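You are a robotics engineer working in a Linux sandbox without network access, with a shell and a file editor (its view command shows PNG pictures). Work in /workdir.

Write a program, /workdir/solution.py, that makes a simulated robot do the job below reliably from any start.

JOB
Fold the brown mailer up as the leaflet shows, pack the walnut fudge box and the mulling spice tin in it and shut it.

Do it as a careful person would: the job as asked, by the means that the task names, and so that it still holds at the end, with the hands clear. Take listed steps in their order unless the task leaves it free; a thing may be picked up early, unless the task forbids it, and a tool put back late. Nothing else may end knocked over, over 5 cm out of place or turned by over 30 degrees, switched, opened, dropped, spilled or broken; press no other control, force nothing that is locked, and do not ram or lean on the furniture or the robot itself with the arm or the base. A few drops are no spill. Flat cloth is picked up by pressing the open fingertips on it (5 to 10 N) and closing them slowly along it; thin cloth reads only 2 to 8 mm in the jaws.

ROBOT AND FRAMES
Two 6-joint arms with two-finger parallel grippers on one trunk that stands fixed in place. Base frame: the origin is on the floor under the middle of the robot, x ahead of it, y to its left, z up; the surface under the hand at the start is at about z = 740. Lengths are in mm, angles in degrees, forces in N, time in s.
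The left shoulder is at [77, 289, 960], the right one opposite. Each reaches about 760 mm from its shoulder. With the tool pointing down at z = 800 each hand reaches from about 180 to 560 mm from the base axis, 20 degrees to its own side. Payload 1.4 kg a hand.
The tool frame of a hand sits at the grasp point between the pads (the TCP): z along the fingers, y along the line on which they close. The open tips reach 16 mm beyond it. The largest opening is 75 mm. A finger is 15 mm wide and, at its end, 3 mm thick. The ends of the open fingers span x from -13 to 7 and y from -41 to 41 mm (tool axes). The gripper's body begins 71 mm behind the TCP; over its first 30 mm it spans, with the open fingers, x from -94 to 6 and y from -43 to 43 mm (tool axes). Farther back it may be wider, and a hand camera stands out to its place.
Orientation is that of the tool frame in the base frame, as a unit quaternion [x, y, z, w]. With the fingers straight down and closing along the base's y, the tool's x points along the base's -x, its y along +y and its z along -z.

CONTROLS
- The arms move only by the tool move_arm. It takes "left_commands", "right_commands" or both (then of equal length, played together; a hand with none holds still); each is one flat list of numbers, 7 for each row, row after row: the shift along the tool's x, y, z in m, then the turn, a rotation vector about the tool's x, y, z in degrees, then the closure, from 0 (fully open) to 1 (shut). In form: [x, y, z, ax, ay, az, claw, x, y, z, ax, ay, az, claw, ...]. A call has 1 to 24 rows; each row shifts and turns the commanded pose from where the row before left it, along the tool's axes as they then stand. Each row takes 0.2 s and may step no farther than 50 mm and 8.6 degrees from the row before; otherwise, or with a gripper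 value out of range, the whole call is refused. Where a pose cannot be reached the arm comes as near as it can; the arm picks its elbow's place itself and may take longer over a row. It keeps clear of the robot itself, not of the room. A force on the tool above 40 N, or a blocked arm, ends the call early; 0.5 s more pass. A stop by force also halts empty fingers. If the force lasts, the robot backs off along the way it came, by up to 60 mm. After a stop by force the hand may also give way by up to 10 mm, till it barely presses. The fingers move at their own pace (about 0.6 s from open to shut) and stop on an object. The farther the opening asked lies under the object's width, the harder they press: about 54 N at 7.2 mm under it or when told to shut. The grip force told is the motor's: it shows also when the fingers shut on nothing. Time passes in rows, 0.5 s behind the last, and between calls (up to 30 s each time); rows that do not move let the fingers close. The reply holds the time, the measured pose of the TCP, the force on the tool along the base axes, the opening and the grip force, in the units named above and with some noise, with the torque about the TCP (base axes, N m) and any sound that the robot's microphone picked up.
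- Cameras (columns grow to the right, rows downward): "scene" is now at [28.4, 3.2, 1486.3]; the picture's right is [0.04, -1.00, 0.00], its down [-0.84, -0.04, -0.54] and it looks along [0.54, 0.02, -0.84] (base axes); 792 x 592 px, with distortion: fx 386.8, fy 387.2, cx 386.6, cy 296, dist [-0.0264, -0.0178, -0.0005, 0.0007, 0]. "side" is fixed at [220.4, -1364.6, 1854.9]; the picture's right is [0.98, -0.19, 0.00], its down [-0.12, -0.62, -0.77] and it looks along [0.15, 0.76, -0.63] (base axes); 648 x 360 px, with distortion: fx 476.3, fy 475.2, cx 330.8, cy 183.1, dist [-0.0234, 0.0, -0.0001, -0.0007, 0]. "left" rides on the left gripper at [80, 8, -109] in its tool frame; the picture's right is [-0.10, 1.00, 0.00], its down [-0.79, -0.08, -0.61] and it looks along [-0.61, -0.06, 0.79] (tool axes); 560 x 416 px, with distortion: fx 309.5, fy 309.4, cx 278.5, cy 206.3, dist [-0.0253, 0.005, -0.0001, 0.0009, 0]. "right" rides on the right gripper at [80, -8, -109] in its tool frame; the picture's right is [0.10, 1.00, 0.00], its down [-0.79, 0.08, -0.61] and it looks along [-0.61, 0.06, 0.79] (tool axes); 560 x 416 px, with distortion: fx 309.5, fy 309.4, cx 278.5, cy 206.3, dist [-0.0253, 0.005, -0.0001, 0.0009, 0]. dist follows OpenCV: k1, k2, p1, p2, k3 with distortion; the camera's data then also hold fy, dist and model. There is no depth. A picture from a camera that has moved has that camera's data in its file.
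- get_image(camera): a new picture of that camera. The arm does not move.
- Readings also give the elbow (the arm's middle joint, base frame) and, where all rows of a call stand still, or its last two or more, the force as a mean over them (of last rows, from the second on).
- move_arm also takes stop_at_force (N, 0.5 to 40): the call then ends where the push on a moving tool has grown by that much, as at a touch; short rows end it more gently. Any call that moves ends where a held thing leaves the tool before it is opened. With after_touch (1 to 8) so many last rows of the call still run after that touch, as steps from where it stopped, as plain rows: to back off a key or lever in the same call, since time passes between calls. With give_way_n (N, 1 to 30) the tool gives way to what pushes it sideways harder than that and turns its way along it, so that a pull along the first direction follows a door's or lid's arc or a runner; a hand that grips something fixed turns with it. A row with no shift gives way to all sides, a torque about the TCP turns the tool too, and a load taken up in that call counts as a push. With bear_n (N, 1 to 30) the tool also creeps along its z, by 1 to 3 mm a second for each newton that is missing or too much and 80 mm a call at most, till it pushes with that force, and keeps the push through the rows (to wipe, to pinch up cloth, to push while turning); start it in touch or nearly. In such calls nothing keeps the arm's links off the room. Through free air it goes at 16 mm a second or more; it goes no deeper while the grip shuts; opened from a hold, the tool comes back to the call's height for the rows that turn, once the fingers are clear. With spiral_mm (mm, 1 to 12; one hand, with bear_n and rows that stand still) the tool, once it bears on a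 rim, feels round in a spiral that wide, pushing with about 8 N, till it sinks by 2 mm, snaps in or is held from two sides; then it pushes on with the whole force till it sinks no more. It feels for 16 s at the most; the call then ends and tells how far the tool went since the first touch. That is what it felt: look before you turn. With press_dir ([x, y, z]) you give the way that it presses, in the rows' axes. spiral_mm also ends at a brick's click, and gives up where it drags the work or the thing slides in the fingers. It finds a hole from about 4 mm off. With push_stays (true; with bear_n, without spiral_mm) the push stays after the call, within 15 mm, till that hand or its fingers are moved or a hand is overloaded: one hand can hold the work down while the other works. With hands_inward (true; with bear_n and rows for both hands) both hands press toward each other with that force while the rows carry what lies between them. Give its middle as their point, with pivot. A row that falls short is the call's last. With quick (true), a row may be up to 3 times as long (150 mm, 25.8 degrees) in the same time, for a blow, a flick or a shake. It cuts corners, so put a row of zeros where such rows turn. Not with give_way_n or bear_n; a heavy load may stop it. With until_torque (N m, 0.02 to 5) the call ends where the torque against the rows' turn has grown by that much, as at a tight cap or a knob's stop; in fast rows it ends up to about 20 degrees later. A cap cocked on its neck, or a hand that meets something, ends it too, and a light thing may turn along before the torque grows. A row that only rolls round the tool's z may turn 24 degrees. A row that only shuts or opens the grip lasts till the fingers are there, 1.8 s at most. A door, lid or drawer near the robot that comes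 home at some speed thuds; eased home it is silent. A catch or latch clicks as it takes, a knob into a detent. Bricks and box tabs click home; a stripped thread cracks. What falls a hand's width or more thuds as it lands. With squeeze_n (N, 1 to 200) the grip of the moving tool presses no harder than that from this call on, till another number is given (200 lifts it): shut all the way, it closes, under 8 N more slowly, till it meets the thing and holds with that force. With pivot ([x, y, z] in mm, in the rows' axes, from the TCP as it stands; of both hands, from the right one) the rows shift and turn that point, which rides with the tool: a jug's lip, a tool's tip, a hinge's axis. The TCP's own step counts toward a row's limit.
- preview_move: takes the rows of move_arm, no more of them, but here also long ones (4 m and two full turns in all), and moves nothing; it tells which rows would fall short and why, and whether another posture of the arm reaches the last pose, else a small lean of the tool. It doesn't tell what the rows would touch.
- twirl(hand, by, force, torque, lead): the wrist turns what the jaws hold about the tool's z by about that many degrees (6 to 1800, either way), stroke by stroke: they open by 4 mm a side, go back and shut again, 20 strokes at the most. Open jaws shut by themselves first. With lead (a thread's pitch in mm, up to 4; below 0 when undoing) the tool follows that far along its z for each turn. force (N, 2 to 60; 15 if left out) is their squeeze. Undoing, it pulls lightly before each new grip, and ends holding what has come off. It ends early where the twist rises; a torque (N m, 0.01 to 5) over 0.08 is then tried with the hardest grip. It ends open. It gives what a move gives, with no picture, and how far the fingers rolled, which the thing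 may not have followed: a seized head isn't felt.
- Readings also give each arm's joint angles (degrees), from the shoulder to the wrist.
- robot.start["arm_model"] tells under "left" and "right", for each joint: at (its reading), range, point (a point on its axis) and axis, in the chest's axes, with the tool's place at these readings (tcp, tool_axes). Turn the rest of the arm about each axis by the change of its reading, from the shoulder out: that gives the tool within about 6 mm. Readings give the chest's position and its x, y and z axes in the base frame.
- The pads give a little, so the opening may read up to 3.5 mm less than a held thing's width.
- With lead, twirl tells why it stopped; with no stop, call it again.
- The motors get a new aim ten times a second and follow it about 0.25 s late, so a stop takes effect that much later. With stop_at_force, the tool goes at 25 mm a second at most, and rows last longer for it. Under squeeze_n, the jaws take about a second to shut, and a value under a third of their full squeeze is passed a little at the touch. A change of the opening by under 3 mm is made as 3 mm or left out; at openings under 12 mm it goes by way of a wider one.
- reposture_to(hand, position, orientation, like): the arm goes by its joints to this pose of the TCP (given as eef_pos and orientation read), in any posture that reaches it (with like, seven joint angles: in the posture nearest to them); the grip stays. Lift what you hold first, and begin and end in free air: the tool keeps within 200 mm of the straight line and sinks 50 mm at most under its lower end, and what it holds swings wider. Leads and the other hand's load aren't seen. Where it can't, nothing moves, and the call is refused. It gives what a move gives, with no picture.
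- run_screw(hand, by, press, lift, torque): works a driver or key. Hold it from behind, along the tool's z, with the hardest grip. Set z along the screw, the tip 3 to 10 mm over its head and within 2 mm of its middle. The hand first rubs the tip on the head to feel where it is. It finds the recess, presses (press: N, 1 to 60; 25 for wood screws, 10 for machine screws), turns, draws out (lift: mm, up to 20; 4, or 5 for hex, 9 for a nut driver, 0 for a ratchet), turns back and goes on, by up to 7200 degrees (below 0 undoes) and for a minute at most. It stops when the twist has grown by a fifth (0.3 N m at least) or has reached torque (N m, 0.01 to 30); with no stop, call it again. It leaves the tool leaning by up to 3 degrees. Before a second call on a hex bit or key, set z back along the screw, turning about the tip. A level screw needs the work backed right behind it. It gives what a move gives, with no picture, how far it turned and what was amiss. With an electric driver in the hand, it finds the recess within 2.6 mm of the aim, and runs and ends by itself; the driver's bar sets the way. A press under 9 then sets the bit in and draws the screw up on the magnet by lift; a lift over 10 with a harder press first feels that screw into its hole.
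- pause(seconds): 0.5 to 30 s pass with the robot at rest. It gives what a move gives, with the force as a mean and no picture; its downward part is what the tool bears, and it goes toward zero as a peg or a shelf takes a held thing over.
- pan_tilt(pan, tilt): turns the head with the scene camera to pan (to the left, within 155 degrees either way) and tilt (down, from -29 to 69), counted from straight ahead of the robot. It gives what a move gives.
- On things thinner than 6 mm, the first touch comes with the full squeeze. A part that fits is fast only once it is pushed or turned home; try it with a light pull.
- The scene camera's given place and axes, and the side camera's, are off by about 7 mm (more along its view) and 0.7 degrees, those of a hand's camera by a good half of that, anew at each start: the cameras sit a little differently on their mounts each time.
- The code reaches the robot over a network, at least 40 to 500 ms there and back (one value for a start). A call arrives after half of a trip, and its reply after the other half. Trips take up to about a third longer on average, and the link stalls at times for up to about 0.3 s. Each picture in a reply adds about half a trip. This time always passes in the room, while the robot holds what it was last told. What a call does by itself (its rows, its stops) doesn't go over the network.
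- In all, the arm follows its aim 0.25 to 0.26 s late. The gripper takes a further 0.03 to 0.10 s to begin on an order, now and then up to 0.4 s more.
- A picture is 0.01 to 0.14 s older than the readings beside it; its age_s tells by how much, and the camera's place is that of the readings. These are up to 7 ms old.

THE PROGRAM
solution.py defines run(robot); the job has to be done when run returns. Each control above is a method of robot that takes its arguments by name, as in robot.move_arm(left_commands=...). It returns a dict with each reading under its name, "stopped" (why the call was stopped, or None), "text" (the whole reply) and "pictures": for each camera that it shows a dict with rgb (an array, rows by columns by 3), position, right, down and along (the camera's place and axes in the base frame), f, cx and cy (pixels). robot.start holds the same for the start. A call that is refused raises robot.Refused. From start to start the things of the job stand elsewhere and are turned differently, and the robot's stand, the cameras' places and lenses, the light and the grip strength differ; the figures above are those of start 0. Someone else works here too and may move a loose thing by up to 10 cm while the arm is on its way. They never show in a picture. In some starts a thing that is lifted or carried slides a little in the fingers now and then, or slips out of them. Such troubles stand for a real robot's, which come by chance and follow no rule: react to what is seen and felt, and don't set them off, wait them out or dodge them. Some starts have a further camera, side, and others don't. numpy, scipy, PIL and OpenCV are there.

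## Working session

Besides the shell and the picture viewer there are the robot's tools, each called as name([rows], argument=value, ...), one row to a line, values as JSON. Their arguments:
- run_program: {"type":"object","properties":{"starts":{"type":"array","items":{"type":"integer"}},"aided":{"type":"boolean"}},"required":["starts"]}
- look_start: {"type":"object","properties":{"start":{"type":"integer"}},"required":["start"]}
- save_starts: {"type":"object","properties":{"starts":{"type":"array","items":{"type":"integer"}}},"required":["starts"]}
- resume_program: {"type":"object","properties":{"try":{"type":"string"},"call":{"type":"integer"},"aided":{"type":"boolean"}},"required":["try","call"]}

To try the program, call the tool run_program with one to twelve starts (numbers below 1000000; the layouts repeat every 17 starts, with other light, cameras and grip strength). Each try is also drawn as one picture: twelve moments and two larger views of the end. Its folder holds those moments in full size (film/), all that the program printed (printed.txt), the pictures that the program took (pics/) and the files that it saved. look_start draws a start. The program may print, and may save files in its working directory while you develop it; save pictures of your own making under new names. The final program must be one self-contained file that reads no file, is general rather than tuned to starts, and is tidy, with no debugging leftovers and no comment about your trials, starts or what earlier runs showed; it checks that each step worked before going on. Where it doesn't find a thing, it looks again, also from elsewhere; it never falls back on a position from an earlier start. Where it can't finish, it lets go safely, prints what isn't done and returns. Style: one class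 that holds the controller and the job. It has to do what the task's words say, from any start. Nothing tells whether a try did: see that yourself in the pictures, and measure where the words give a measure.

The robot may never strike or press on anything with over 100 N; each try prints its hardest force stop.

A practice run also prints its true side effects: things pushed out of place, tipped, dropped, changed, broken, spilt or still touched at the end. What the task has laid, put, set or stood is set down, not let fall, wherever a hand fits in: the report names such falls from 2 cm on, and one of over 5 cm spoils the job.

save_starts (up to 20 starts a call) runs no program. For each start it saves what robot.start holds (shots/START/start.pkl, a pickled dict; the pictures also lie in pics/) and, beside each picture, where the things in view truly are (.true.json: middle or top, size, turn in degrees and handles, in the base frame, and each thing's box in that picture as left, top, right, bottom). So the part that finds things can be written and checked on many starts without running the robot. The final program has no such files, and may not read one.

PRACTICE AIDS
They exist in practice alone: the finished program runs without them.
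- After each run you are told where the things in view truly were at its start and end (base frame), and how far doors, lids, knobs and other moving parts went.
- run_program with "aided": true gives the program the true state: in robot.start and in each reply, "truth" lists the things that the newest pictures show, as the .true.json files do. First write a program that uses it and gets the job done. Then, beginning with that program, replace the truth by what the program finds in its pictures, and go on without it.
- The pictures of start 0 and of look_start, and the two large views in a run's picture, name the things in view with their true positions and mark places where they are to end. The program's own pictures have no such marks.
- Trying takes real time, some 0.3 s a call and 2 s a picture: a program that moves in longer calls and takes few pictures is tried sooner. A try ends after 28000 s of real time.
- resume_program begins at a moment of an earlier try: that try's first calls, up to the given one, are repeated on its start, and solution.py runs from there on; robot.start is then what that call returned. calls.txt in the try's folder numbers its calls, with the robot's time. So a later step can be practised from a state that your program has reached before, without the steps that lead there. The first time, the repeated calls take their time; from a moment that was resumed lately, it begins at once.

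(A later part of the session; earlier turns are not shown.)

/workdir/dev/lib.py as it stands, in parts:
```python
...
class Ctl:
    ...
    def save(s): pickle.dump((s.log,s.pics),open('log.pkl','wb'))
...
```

```bash
cd /workdir; ls runs/079_start102 runs/079_start102/film
```

```text
runs/079_start102:
calls.txt
film
film.png
pics
printed.txt
solution.py

runs/079_start102/film:
00_0s.png
01_97s.png
02_220s.png
03_385s.png
04_504s.png
05_633s.png
06_713s.png
07_749s.png
08_785s.png
09_853s.png
10_939s.png
11_1006s.png
```

View /workdir/runs/079_start105/film.png

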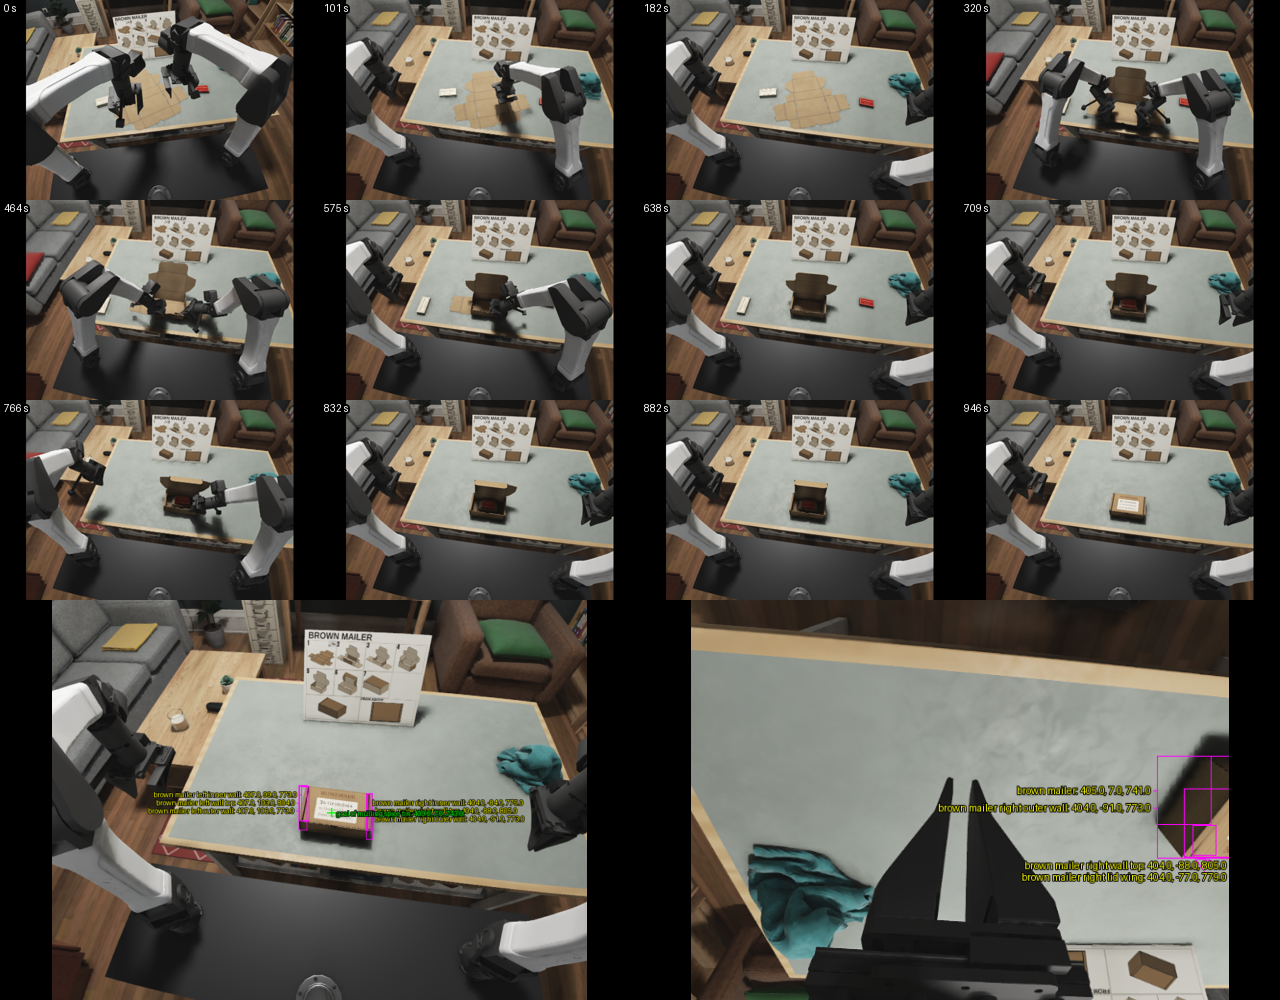

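```bash
cd /workdir
head -3 runs/079_start103/calls.txt | cut -c1-250; for s in 103 104; do grep -n -i "stopped\|limit" runs/079_start$s/calls.txt | cut -c1-260; done; ls runs/079_start102/pics | wc -l; ls runs/079_start102/pics | tail -32 | tr '\n' ' '; cat dev/harness.py | head -120
```

```text
1 1.6 s move_arm
2 2.4 s reposture_to
3 3.2 s reposture_to
176
439_right.json 439_right.png 447_scene.json 447_scene.png 457_scene.json 457_scene.png 458_scene.json 458_scene.png 461_scene.json 461_scene.png 469_scene.json 469_scene.png 490_scene.json 490_scene.png 493_scene.json 493_scene.png 501_scene.json 501_scene.png 514_scene.json 514_scene.png 517_scene.json 517_scene.png 523_scene.json 523_scene.png 536_scene.json 536_scene.png 539_scene.json 539_scene.png 563_scene.json 563_scene.png 566_left.json 566_left.png 

# ======================================================================== DEV
import pickle, base64, time, zlib
np.set_printoptions(precision=1, suppress=True, linewidth=170)
say=print; THINGS={LEFT:FUDGE,RIGHT:TIN}
def to_file():
    f=open('log.txt','w'); globals()['print']=lambda *a,**k: say(*a,**k,file=f,flush=True)
class Spy:
    def __init__(s, robot, n=0):
        s.t=0; s.r=robot; s.start=robot.start; s.n=n; s.truth={}; s.seen=[]; s.Refused=robot.Refused; s.note(robot.start)
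    def note(s,r):
        for t in r.get('truth') or []: s.truth[t['name'].replace('brown mailer ','')]=t
        s.seen=[t['name'].replace('brown mailer ','') for t in r.get('truth') or []]; s.t=r.get('time_s',getattr(s,'t',0))
    def __getattr__(s,name):
        def call(**kw):
            r=getattr(s.r,name)(**kw); s.n+=1; s.note(r)
            odd=[l for l in r['text'].split('\n') if l and not any(l.startswith(x) for x in ('time_s','left_','right_','chest','head','left joints','right joints'))]
            odd=[re.sub(r'\(the readings.*|; the commanded.*|the force on the tool passed its limit','',l) for l in odd if not l.startswith('stops so far')]
            if odd and name!='get_image': print('  [%d]'%s.n,' | '.join(odd)[:200])
            return r
        return call
class Dev(MailerJob):
    def __init__(s, robot, state=None):
        s.pics=[]
        if state is None: MailerJob.__init__(s, Spy(robot))
        else:
            d=pickle.loads(zlib.decompress(base64.b64decode(state))); s.robot=Spy(robot,d.pop('_n')); s.robot.truth={**d.pop('_truth'),**s.robot.truth}; s.lying={}; s.heard=''; s.clicked=set(); s.folds={}; s.__dict__.update(d); s.cargo=dict(THINGS); s.stowed={}; s.key={h:Key(*k) for h,k in s.key.items()}; s.reply=robot.start
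    def mark(s,name):
        s.hold([LEFT],1)
        d={k:v for k,v in s.__dict__.items() if k not in('robot','reply','pics','cargo','stowed') and not k.startswith('dbg')}; d['key']={h:tuple(k) for h,k in s.key.items()}; d['_n']=s.robot.n; d['_truth']=s.robot.truth
        open(f'state_{name}.txt','w').write(base64.b64encode(zlib.compress(pickle.dumps(d))).decode()); print(f'== {name}: call {s.robot.n} t={s.robot.t} cpu={time.process_time():.0f}')
    def look(s,hand=None):
        p=MailerJob.look(s,hand); s.pics.append({**{k:v for k,v in p.items() if k not in('light','tint','red','brown','pale')},'n':s.robot.n,'hand':hand,'box':s.box,'truth':dict(s.robot.truth),'seen':s.robot.seen,'tools':{h:(s.where(h),s.opening(h)) for h in NAME},'q':{h:s.motors(h) for h in NAME}}); return p
    def dump(s): pickle.dump(s.pics,open('pics.pkl','wb'))
    def show(s,h,tag=''):
        W=inverse(s.box)@s.where(h); K=inverse(s.box)@s.key[h].pose
        print(f'{s.robot.n} {tag} {NAME[h][0]} tip',place(W,TIP),'err',place(W,TIP)-place(K,TIP),'rot',turn_of(W[:3,:3]@K[:3,:3].T),'F',s.felt(h),'w',s.opening(h),'g',s.reply[NAME[h]+'_grasp_force'])
    def angles(s,tag=''):
        ab=lambda n:''.join(w[0] for w in n.split()) if ' ' in n else n
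        m=s.robot.truth.get('brown mailer'); last=s.__dict__.setdefault('dbg_last',{}); out=[]
        b=np.array([*m['centre'][:2],m['yaw']+90,m['tilt']])
        if 'box' not in last or np.abs(b-last['box']).max()>=2: last['box']=b; out.append('box'+str(b.round().astype(int).tolist()))
        for n,t in sorted(s.robot.truth.items()):
            if 'now' in t and n in s.robot.seen and abs(t['now']-last.get(n,0))>=2: last[n]=t['now']; out.append(f"{ab(n)}={t['now']:.0f}")
        print(s.robot.n,tag,' '.join(out),end=' ')
    def true_box(s):
        if type(s.robot.r).__name__=='Fake' and s.box is not None: return s.box
        m=s.robot.truth['brown mailer']; return pose([m['centre'][0],m['centre'][1],TABLE],rz(m['yaw']+90))
    def true_things(s):
        for h,t in THINGS.items():
            m=s.robot.truth[t.name]; s.lying[h]=pose([*m['centre'][:2],TABLE],rz(m['yaw']))
    def items(s,tag=''): print(tag,[(s.robot.truth[t.name]['centre'],s.robot.truth[t.name]['yaw'],s.robot.truth[t.name]['tilt']) for t in THINGS.values()])
    def dbg(s,tag,hands=(LEFT,RIGHT)):
        if s.has_truth(): s.angles(tag)
        else: print(s.robot.n,tag,end='')
        B=inverse(getattr(s,'world',np.eye(4))@s.true_box() if s.has_truth() else s.box)
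        print('|',' '.join(f"{NAME[h][0]}"+'/'.join(str([round(x) if i<2 else round(x,1) for i,x in enumerate(place(B@s.where(h),[5,k*(s.opening(h)/2+1.2),16]).tolist())]) for k in ((1,-1) if s.opening(h)>8 else (0,)))+f" F{s.felt(h).round().astype(int).tolist()} w{s.opening(h):.0f} g{s.reply[NAME[h]+'_grasp_force']:.0f}" for h in hands).replace(', ',','))
    def dbg_drift(s,h,after=False):
        if not after: s.dbg_was=s.reading(h); return
        d=twist_of(inverse(s.dbg_was)@s.reading(h)); e=twist_of(inverse(s.command[h])@s.reading(h))
        if np.linalg.norm(d[:3])>3 or np.linalg.norm(d[3:])>1 or np.linalg.norm(e[:3])>7: print('   drift',NAME[h],d.round(1).tolist(),'left',round(np.linalg.norm(e[:3]),1))
    def dbg_note(s,t): print('  ',t)
    def has_truth(s): return 'brown mailer' in s.robot.truth
    def dbg_off(s,box):
        if not s.has_truth(): return ''
        T=s.true_box()
        if not hasattr(s,'world'): s.world=pose((box[:3,3]-T[:3,3]))
        return 'off'+str(twist_of(inverse(s.world@T)@box)[[0,1,5]])
    def dbg_survey(s,p,fitted,share):
        f=' '.join(f"{''.join(w[0] for w in k[0].split()) if ' ' in k[0] else k[0]}{' LR'[k[1]].strip()}={v:.0f}" for k,v in s.folds.items() if abs(v)>=1 and k[0] not in('top','inner'))
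        new=[w for w in f.split() if w not in getattr(s,'dbg_f','').split()]; s.dbg_f=f
        if s.has_truth(): s.angles('true')
        print(f'survey {share:.2f} {s.dbg_off(s.box)}',*new)
    def dbg_thing(s,h,at,clear):
        t=s.robot.truth.get(THINGS[h].name); e=''
        if t and hasattr(s,'world'): e=twist_of(inverse(s.world@on_table(*t['centre'][:2],t['yaw']))@at)[[0,1,5]]; e[2]=(e[2]+90)%180-90; e=f"off{e} z{t['centre'][2]} tilt{t['tilt']}"
        print(f'   thing {NAME[h]} {at[:2,3]} clear {clear:.2f} {e}')
    def attempt(s,name,action,check):
        print('##',name)
        if getattr(s,'dbg_in',0): return MailerJob.attempt(s,name,action,check)
        s.tries=0; s.dbg_in=1
        def act():
            s.tries+=1
            if s.tries>s.most: raise SystemExit
            action()
        MailerJob.attempt(s,name,act,check); s.dbg_in=0; s.done+=1; s.log.append(f"{s.done}:{s.tries}"); s.mark(str(s.done))
    def go(s,last=99,most=3):
        s.most=most
        try:
            if not hasattr(s,'done'): s.done=0; s.log=[]; s.park(); s.find_blank(); print('blank',s.box[:2,3],twist_of(s.scene_fix),s.dbg_off(s.box))
            for step in s.steps()[s.done:last]: s.attempt(*step)
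        except Stuck as e: print('STUCK',e)
        except SystemExit: print('GAVE UP')
        except Exception: import traceback; say(traceback.format_exc()[-600:])
        s.dump(); print('LOG',' '.join(s.log),'t',s.robot.t); say('LOG',' '.join(x for x in s.log if not x.endswith(':1')),'done',s.done,'t',s.robot.t)
```

```bash
cd /workdir; cat dev/mk.sh dev/full.py dev/go.sh; grep -c . runs/079_start102/calls.txt; ls runs/079_start102/pics/*.png | sed 's/.*\///; s/.png//' | awk -F_ '$1>370 && $1<460' | tr '\n' ' '; echo; ls runs/079_start104/pics/*.png | sed 's/.*\///; s/.png//' | awk -F_ '$1>380 && $1<470' | tr '\n' ' '; echo; for s in 39 44 45 47 48 49 50; do grep -h "seated" runs/075_start$s/log.txt | cut -c1-170; done; grep -h "stopped" runs/07[15]_start*/log.txt | cut -c1-120
```

```text
#!/bin/bash
# usage: mk.sh experiment.py [state file]
cd /workdir; cat src/[0-8]*.py dev/harness.py > solution.py
if [ -n "$2" ]; then echo "STATE='$(cat $2)'" >> solution.py; else echo "STATE=None" >> solution.py; fi
cat $1 >> solution.py; cat src/[0-8]*.py dev/harness.py > dev/job.py; python3 -c "import ast;ast.parse(open('solution.py').read())"
def run(robot):
    to_file(); Dev(robot,STATE).go()
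#!/bin/bash
# go.sh RUNsSTART STATE LAST : build for a resume, and tell the call number
d=$(ls -d /workdir/runs/${1/s/_start}); (echo "LAST=$3"; cat /workdir/dev/s4.py; [ -n "$4" ] && echo "$4") > /workdir/tmp/x.py
/workdir/dev/mk.sh tmp/x.py $d/state_$2.txt; echo $(basename $d) $(grep -h "^== $2:" $d/log.txt $d/printed.txt 2>/dev/null)
530
378_scene 382_scene 390_scene 391_scene 392_scene 395_left 404_scene 412_scene 413_scene 416_left 424_scene 434_scene 435_scene 436_scene 439_right 447_scene 457_scene 458_scene 
397_scene 401_scene 409_scene 410_scene 411_scene 414_left 422_scene 423_scene 426_left 434_scene 445_scene 446_scene 447_scene 450_right 458_scene 469_scene 
361 seated liw=86 lwt=94 rwt=86 | l[-17,89,65.1] F[-4,3,24] w0 g43 r[-16,-89,66.7] F[-4,-3,22] w0 g3
369 seated liw=86 lwt=94 riw=86 rwt=94 | l[-18,89,65.3] F[-5,3,23] w0 g43 r[-15,-90,65.8] F[-5,-3,22] w0 g23
382 seated liw=86 lwt=94 | l[-17,90,65.1] F[-4,2,24] w0 g42 r[-18,-86,62.1] F[0,3,8] w0 g3
413 seated liw=86 lwt=94 riw=87 rwt=93 | l[-17,90,64.8] F[-4,3,23] w0 g43 r[-15,-89,66.4] F[-3,-3,22] w0 g4
370 seated riw=86 rwt=94 | l[-17,86,62.3] F[1,-4,8] w0 g44 r[-15,-91,66.1] F[-4,-3,23] w0 g44
359 seated liw=86 lwt=94 riw=90 rwt=90 | l[-16,89,65.3] F[-4,4,24] w0 g42 r[-17,-89,66.3] F[-3,-3,24] w0 g5
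354 seated liw=86 lwt=94 riw=89 rwt=92 | l[-16,89,65.7] F[-3,3,23] w0 g43 r[-18,-91,66.1] F[-4,-3,22] w0 g21
  [125] stopped in row 16 (right hand): the held thing left the tool
  [208] stopped in row 5 (left hand): the held thing left the tool
  [305] stopped in row 6 (right hand): the held thing left the tool
  [348] stopped in row 6 (left hand): the held thing left the tool
  [542] stopped in row 4 (left hand): the held thing left the tool
  [550] stopped in row 3 (left hand): the held thing left the tool
  [165] stopped in row 11 (left hand): the held thing left the tool
  [166] stopped in row 1 (right hand): the held thing left the tool
  [192] stopped in row 10 (left hand): the held thing left the tool
  [297] stopped in row 6 (right hand): the held thing left the tool
  [333] stopped in row 6 (left hand): the held thing left the tool
  [535] stopped in row 9 (left hand): the held thing left the tool
  [537] stopped in row 3 (left hand): the held thing left the tool
  [165] stopped in row 11 (left hand): the held thing left the tool
  [166] stopped in row 3 (right hand): the held thing left the tool
  [167] stopped in row 3 (right hand): the held thing left the tool
  [168] stopped in row 3 (right hand): the held thing left the tool
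  [169] stopped in row 3 (right hand): the held thing left the tool
  [335] stopped in row 6 (left hand): the held thing left the tool
  [511] stopped in row 4 (left hand): the held thing left the tool
  [211] stopped in row 10 (left hand): the held thing left the tool
  [352] stopped in row 6 (left hand): the held thing left the tool
  [169] stopped in row 11 (left hand): the held thing left the tool
  [299] stopped in row 6 (right hand): the held thing left the tool
  [337] stopped in row 6 (left hand): the held thing left the tool
  [513] stopped in row 4 (left hand): the held thing left the tool
  [167] stopped in row 11 (left hand): the held thing left the tool
  [393] stopped in row 7 (right hand): the held thing left the tool
  [524] stopped in row 3 (left hand): the held thing left the tool
  [528] stopped in row 4 (left hand): the held thing left the tool
  [294] stopped in row 6 (right hand): the held thing left the tool
  [333] stopped in row 6 (left hand): the held thing left the tool
  [509] stopped in row 3 (left hand): the held thing left the tool
  [513] stopped in row 4 (left hand): the held thing left the tool
  [177] stopped in row 11 (right hand): the held thing left the tool
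  [178] stopped in row 1 (right hand): the held thing left the tool
  [309] stopped in row 6 (right hand): the held thing left the tool
  [345] stopped in row 6 (left hand): the held thing left the tool
  [165] stopped in row 16 (left hand): the held thing left the tool
  [166] stopped in row 1 (left hand): the held thing left the tool
  [168] stopped in row 11 (right hand): the held thing left the tool
  [201] stopped in row 5 (left hand): the held thing left the tool
  [300] stopped in row 6 (right hand): the held thing left the tool
  [338] stopped in row 6 (left hand): the held thing left the tool
  [175] stopped in row 11 (right hand): the held thing left the tool
  [215] stopped in row 4 (left hand): the held thing left the tool
  [346] stopped in row 6 (left hand): the held thing left the tool
  [520] stopped in row 7 (left hand): the held thing left the tool
  [525] stopped in row 4 (left hand): the held thing left the tool
  [358] stopped in row 6 (left hand): the held thing left the tool
  [308] stopped in row 6 (right hand): the held thing left the tool
  [316] stopped in row 3 (right hand):  at 47 N 
lock the right side wall: a move was cut short (stopped in row 3 (right hand): the force on the tool passed its limit at
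  [348] stopped in row 6 (left hand): the held thing left the tool
  [220] stopped in row 16 (right hand): the held thing left the tool
  [222] stopped in row 11 (right hand): the held thing left the tool
  [248] stopped in row 10 (left hand): the held thing left the tool
  [389] stopped in row 6 (left hand): the held thing left the tool
  [310] stopped in row 6 (right hand): the held thing left the tool
  [311] stopped in row 1 (right hand): the held thing left the tool
  [347] stopped in row 6 (left hand): the held thing left the tool
  [297] stopped in row 6 (right hand): the held thing left the tool
  [298] stopped in row 1 (right hand): the held thing left the tool
  [335] stopped in row 6 (left hand): the held thing left the tool
  [165] stopped in row 11 (left hand): the held thing left the tool
  [166] stopped in row 3 (left hand): the held thing left the tool
  [296] stopped in row 6 (right hand): the held thing left the tool
  [506] stopped in row 6 (left hand): the held thing left the tool
```

```bash
cd /workdir; for s in 39 45 48; do grep -h " pressed \| off \| shut .*w1[0-9]" runs/075_start$s/log.txt | head -9 | cut -c1-130; echo; done; grep -h " pressed \| off " runs/076*/log.txt runs/078*/log.txt | cut -c1-130 | head -14; cat dev/s4.py; python3 - <<'EOF'
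from PIL import Image
a=[Image.open(f'/workdir/runs/079_start{s}/pics/{n}.png').convert('RGB') for s,n in ((102,'392_scene'),(102,'395_left'),(102,'404_scene'),(104,'411_scene'),(104,'414_left'),(104,'422_scene'))]
o=Image.new('RGB',(1200,600))
for i,p in enumerate(a):
    if p.width>700: p=p.crop((100,150,560,495))
    o.paste(p.resize((400,300)),(i%3*400,i//3*300))
o.save('/workdir/tmp/a.png')
EOF
```

```text
203 off  | l[-58,114,7.1] F[0,-1,14] w7 g0 r[-19,-71,126.6] F[-1,0,-2] w0 g43
304 pressed riw=119 rwt=61 | r[23,-89,17.1]/[23,-100,17.2] F[-4,-3,14] w9 g10
305 pressed riw=111 rwt=69 | r[24,-86,17.3]/[24,-98,17.3] F[-6,-4,19] w9 g10
306 pressed riw=106 rwt=74 | r[23,-87,16.2]/[23,-99,16.2] F[-4,-1,25] w9 g11
307 pressed riw=97 rwt=83 | r[22,-88,11.5]/[22,-100,11.6] F[-6,-2,27] w9 g6
310 off box[405, -3, 0, 0] riw=95 | r[19,-69,95.4]/[19,-115,95.3] F[-1,-1,-1] w44 g0
342 pressed liw=99 lwt=81 | l[22,101,16.2]/[22,90,16.2] F[-6,0,13] w9 g5
343 pressed liw=90 lwt=90 | l[23,99,15.5]/[23,87,15.5] F[-4,3,26] w9 g5
346 off  | l[21,118,93.8]/[21,71,94.3] F[0,0,-1] w44 g0

227 off  | l[-60,117,7.1] F[0,-1,11] w7 g0 r[-20,-69,126.3] F[0,0,-3] w0 g0
326 pressed riw=100 rwt=80 | r[18,-88,15.3]/[18,-100,15.4] F[-2,0,9] w9 g5
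327 pressed riw=93 rwt=87 | r[20,-87,13.9]/[20,-99,13.9] F[-7,0,24] w10 g6
330 off box[402, -2, 2, 1] lbe=88 riw=91 | r[17,-71,95.5]/[15,-117,95.4] F[0,0,-2] w44 g0
362 pressed liw=100 lwt=80 | l[21,101,17.8]/[21,89,17.9] F[-6,-1,14] w9 g10
363 pressed liw=98 lwt=83 | l[23,100,15.0]/[23,89,15.2] F[-6,-1,20] w9 g4
364 pressed  | l[22,100,13.9]/[22,89,14.1] F[-4,-2,24] w9 g4
367 off liw=94 lwt=85 | l[19,122,94.6]/[20,75,94.2] F[0,1,-1] w44 g0
545 off  | l[-38,-25,75.2]/[-91,-25,75.2] F[0,0,-1] w50 g0

214 off  | l[-58,113,6.9] F[-5,-2,9] w7 g0 r[-22,-74,125.1] F[0,0,-1] w0 g44
315 pressed riw=103 rwt=78 | r[19,-89,15.2]/[19,-101,15.2] F[-1,0,9] w9 g6
316 pressed riw=98 rwt=83 | r[20,-88,14.7]/[20,-100,14.6] F[-3,-2,22] w9 g6
319 off riw=94 rwt=85 | r[17,-74,93.2]/[16,-120,93.4] F[0,1,-1] w44 g0
351 pressed liw=98 lwt=82 | l[23,101,15.7]/[23,90,15.7] F[-6,2,15] w9 g5
352 pressed liw=90 lwt=90 | l[24,101,15.4]/[24,89,15.4] F[-7,2,25] w9 g6
355 off  | l[24,118,95.6]/[24,72,95.9] F[-2,0,-2] w44 g0
526 shut lid=91 tf=88 | l[-30,-22,64.6]/[-83,-23,62.8] F[0,0,10] w50 g0 r[-5,-93,66.0]/[-5,-104,58.1] F[0,-1,17] w11 g5
530 off  | l[-36,-27,78.5]/[-88,-27,78.2] F[0,0,-1] w50 g0

219 off  | l[-55,117,7.4] F[-1,0,10] w8 g0 r[-25,-74,126.0] F[1,0,-1] w0 g0
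319 pressed riw=102 rwt=78 | r[15,-88,17.5]/[15,-100,17.5] F[-1,1,9] w10 g6
320 pressed riw=99 rwt=81 | r[16,-87,16.0]/[16,-99,15.8] F[-1,2,21] w9 g5
323 off  | r[14,-72,94.8]/[11,-119,94.8] F[1,0,-2] w44 g0
357 pressed liw=99 lwt=81 | l[25,101,16.3]/[25,89,16.3] F[-3,-1,10] w9 g5
358 pressed liw=92 lwt=89 | l[25,99,15.5]/[25,87,15.5] F[-4,2,18] w10 g5
359 pressed  | l[24,100,13.2]/[24,88,13.2] F[-4,0,28] w9 g5
362 off liw=90 | l[25,118,96.4]/[25,71,96.1] F[0,0,-3] w44 g0
358 pressed box[404, 2, 5, 1] | r[17,-91,18.0]/[17,-102,18.0] F[-5,-1,14] w9 g10
359 pressed riw=112 rwt=68 | r[19,-90,17.8]/[18,-102,17.8] F[-7,-2,26] w9 g10
360 pressed  | r[17,-91,15.2]/[16,-103,15.2] F[-3,-2,25] w9 g10
361 pressed riw=110 rwt=70 | r[15,-93,11.9]/[14,-104,11.9] F[-4,1,29] w9 g9
367 pressed box[406, 2, 6, 0] | r[15,-90,19.1]/[14,-102,19.2] F[-1,-1,7] w9 g6
368 pressed riw=108 rwt=72 | r[16,-89,18.1]/[15,-100,18.0] F[1,0,19] w9 g6
def run(robot):
    to_file(); Dev(robot,STATE).go(LAST)
```

View /workdir/tmp/a.png

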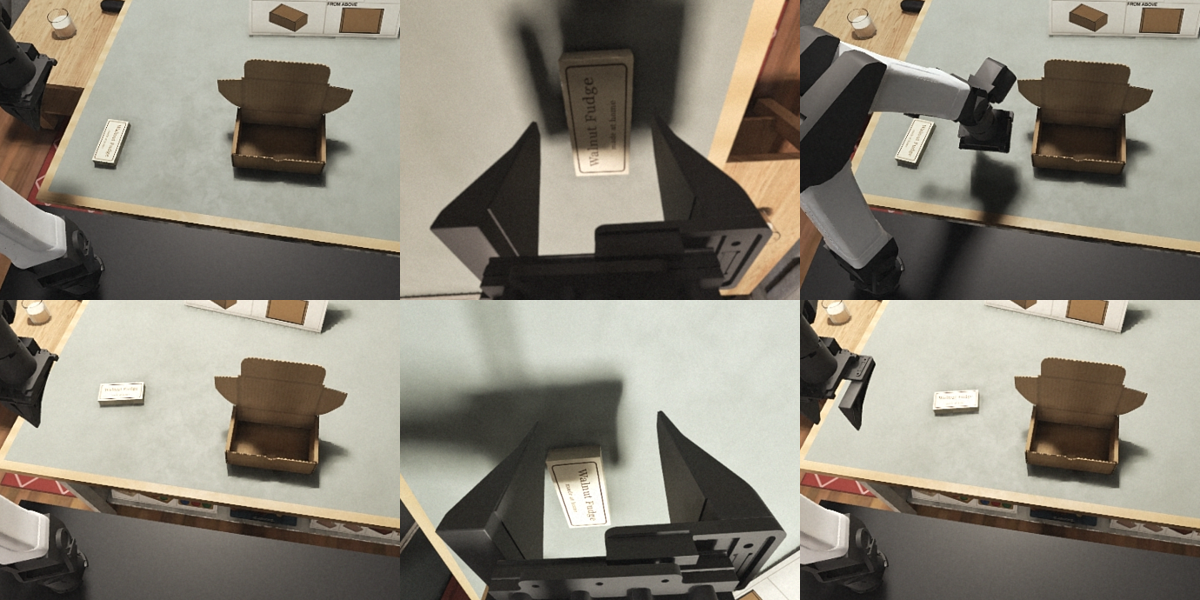

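```bash
cd /workdir; python3 - <<'EOF'
for s,a,b in ((103,135,235),(104,120,215)):
    L=[l.split() for l in open(f'runs/079_start{s}/calls.txt')]
    out=[]
    for i in range(a,b):
        out.append(f"{L[i][0] if L[i][3]!='move_arm' else ''}{ {'move_arm':'','get_image':'IMG','reposture_to':'R','pause':'P'}[L[i][3]]}:{float(L[i][1])-float(L[i-1][1]):.1f}".lstrip(':'))
    print(s,L[a][1],' '.join(out))
EOF
for s in 103 104; do ls runs/079_start$s/pics/*.png | sed 's/.*\///; s/.png//' | awk -F_ '$1>135 && $1<260' | tr '\n' ' '; echo; done; head -c 600 runs/079_start103/pics/*_scene.json | head -30 | tr -d '\n ' | cut -c1-500
```

```text
103 202.6 136R:0.8 137IMG:0.1 6.0 1.8 2.3 2.6 3.2 143R:0.8 144R:0.9 145IMG:0.1 5.2 147R:0.8 148R:0.8 149IMG:0.1 2.5 2.6 1.6 1.8 1.6 2.3 1.8 1.6 2.2 2.8 160IMG:0.1 4.4 3.9 3.0 164P:9.6 4.1 1.4 4.9 168R:0.8 169R:0.8 170IMG:0.1 6.3 172R:0.8 173R:0.8 174IMG:0.1 2.6 2.1 1.4 1.6 1.3 2.6 1.6 1.3 3.8 184R:0.8 3.8 186R:0.9 187IMG:0.1 6.6 189R:1.0 190R:0.9 191IMG:0.0 2.7 2.4 1.7 1.8 1.6 2.7 2.0 1.6 2.8 2.5 202IMG:0.1 4.3 4.2 2.7 2.4 1.4 3.2 209R:0.8 3.5 211P:9.6 2.0 1.4 4.5 1.4 3.9 217R:0.8 218R:0.8 219IMG:0.1 5.6 221R:0.8 222IMG:0.1 1.9 0.9 1.6 1.7 1.5 0.8 1.0 230IMG:0.1 4.3 232R:0.8 5.0 234P:2.6 2.7
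104 228.4 1.6 3.5 1.3 5.2 125R:1.1 1.5 1.8 1.5 2.0 130R:1.2 131R:1.1 132IMG:0.4 133IMG:0.9 134IMG:0.9 5.5 136R:1.1 137R:1.2 138IMG:0.4 6.5 2.0 2.7 3.2 3.5 144R:1.1 145R:1.2 146IMG:0.4 5.7 148R:1.1 149R:1.2 150IMG:0.3 3.1 2.9 2.0 2.1 1.9 2.7 2.1 1.9 2.5 3.0 161IMG:0.4 4.7 4.3 2.8 1.9 2.0 1.6 1.8 2.0 1.6 5.2 172R:1.1 4.9 174R:1.2 175IMG:0.5 176IMG:2.4 4.9 178R:1.2 179R:1.1 180IMG:0.4 5.3 2.5 3.0 3.3 185R:1.2 186R:1.1 187IMG:0.4 5.7 189R:1.1 190R:1.2 191IMG:0.5 3.0 2.7 2.5 2.3 1.9 3.1 2.1 2.0 2.8 3.3 202IMG:0.4 5.0 4.4 3.5 2.7 1.8 3.3 209R:1.1 3.8 211P:10.0 2.3 1.9 4.7 2.0
136_scene 139_right 155_scene 156_scene 157_scene 161_scene 170_scene 174_scene 186_scene 197_scene 201_scene 215_scene 219_scene 231_scene 250_scene 253_scene 
137_scene 138_scene 139_scene 140_scene 144_right 160_scene 161_scene 162_scene 166_scene 175_scene 179_scene 191_scene 207_scene 208_scene 212_scene 219_scene 223_scene 235_scene 254_scene 257_scene 
==>runs/079_start103/pics/000_scene.json<=={"position":[13.3,20.0,1475.2],"right":[0.3191,-0.9477,0.0],"down":[-0.867,-0.2919,-0.4038],"along":[0.3827,0.1289,-0.9148],"f":423.1,"cx":386.6,"cy":296.0,"fy":423.5,"dist":[-0.0264,-0.0178,-0.0005,0.0007,0],"model":"radial","age_s":0.037}==>runs/079_start103/pics/005_scene.json<=={"position":[24.1,9.7,1482.4],"right":[0.1377,-0.9905,0.0],"down":[-0.858,-0.1192,-0.4997],"along":[0.4949,0.0688,-0.8662],"f":423.1,"cx":386.6,"cy":296.0,"fy":423.5,"dist":[
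```

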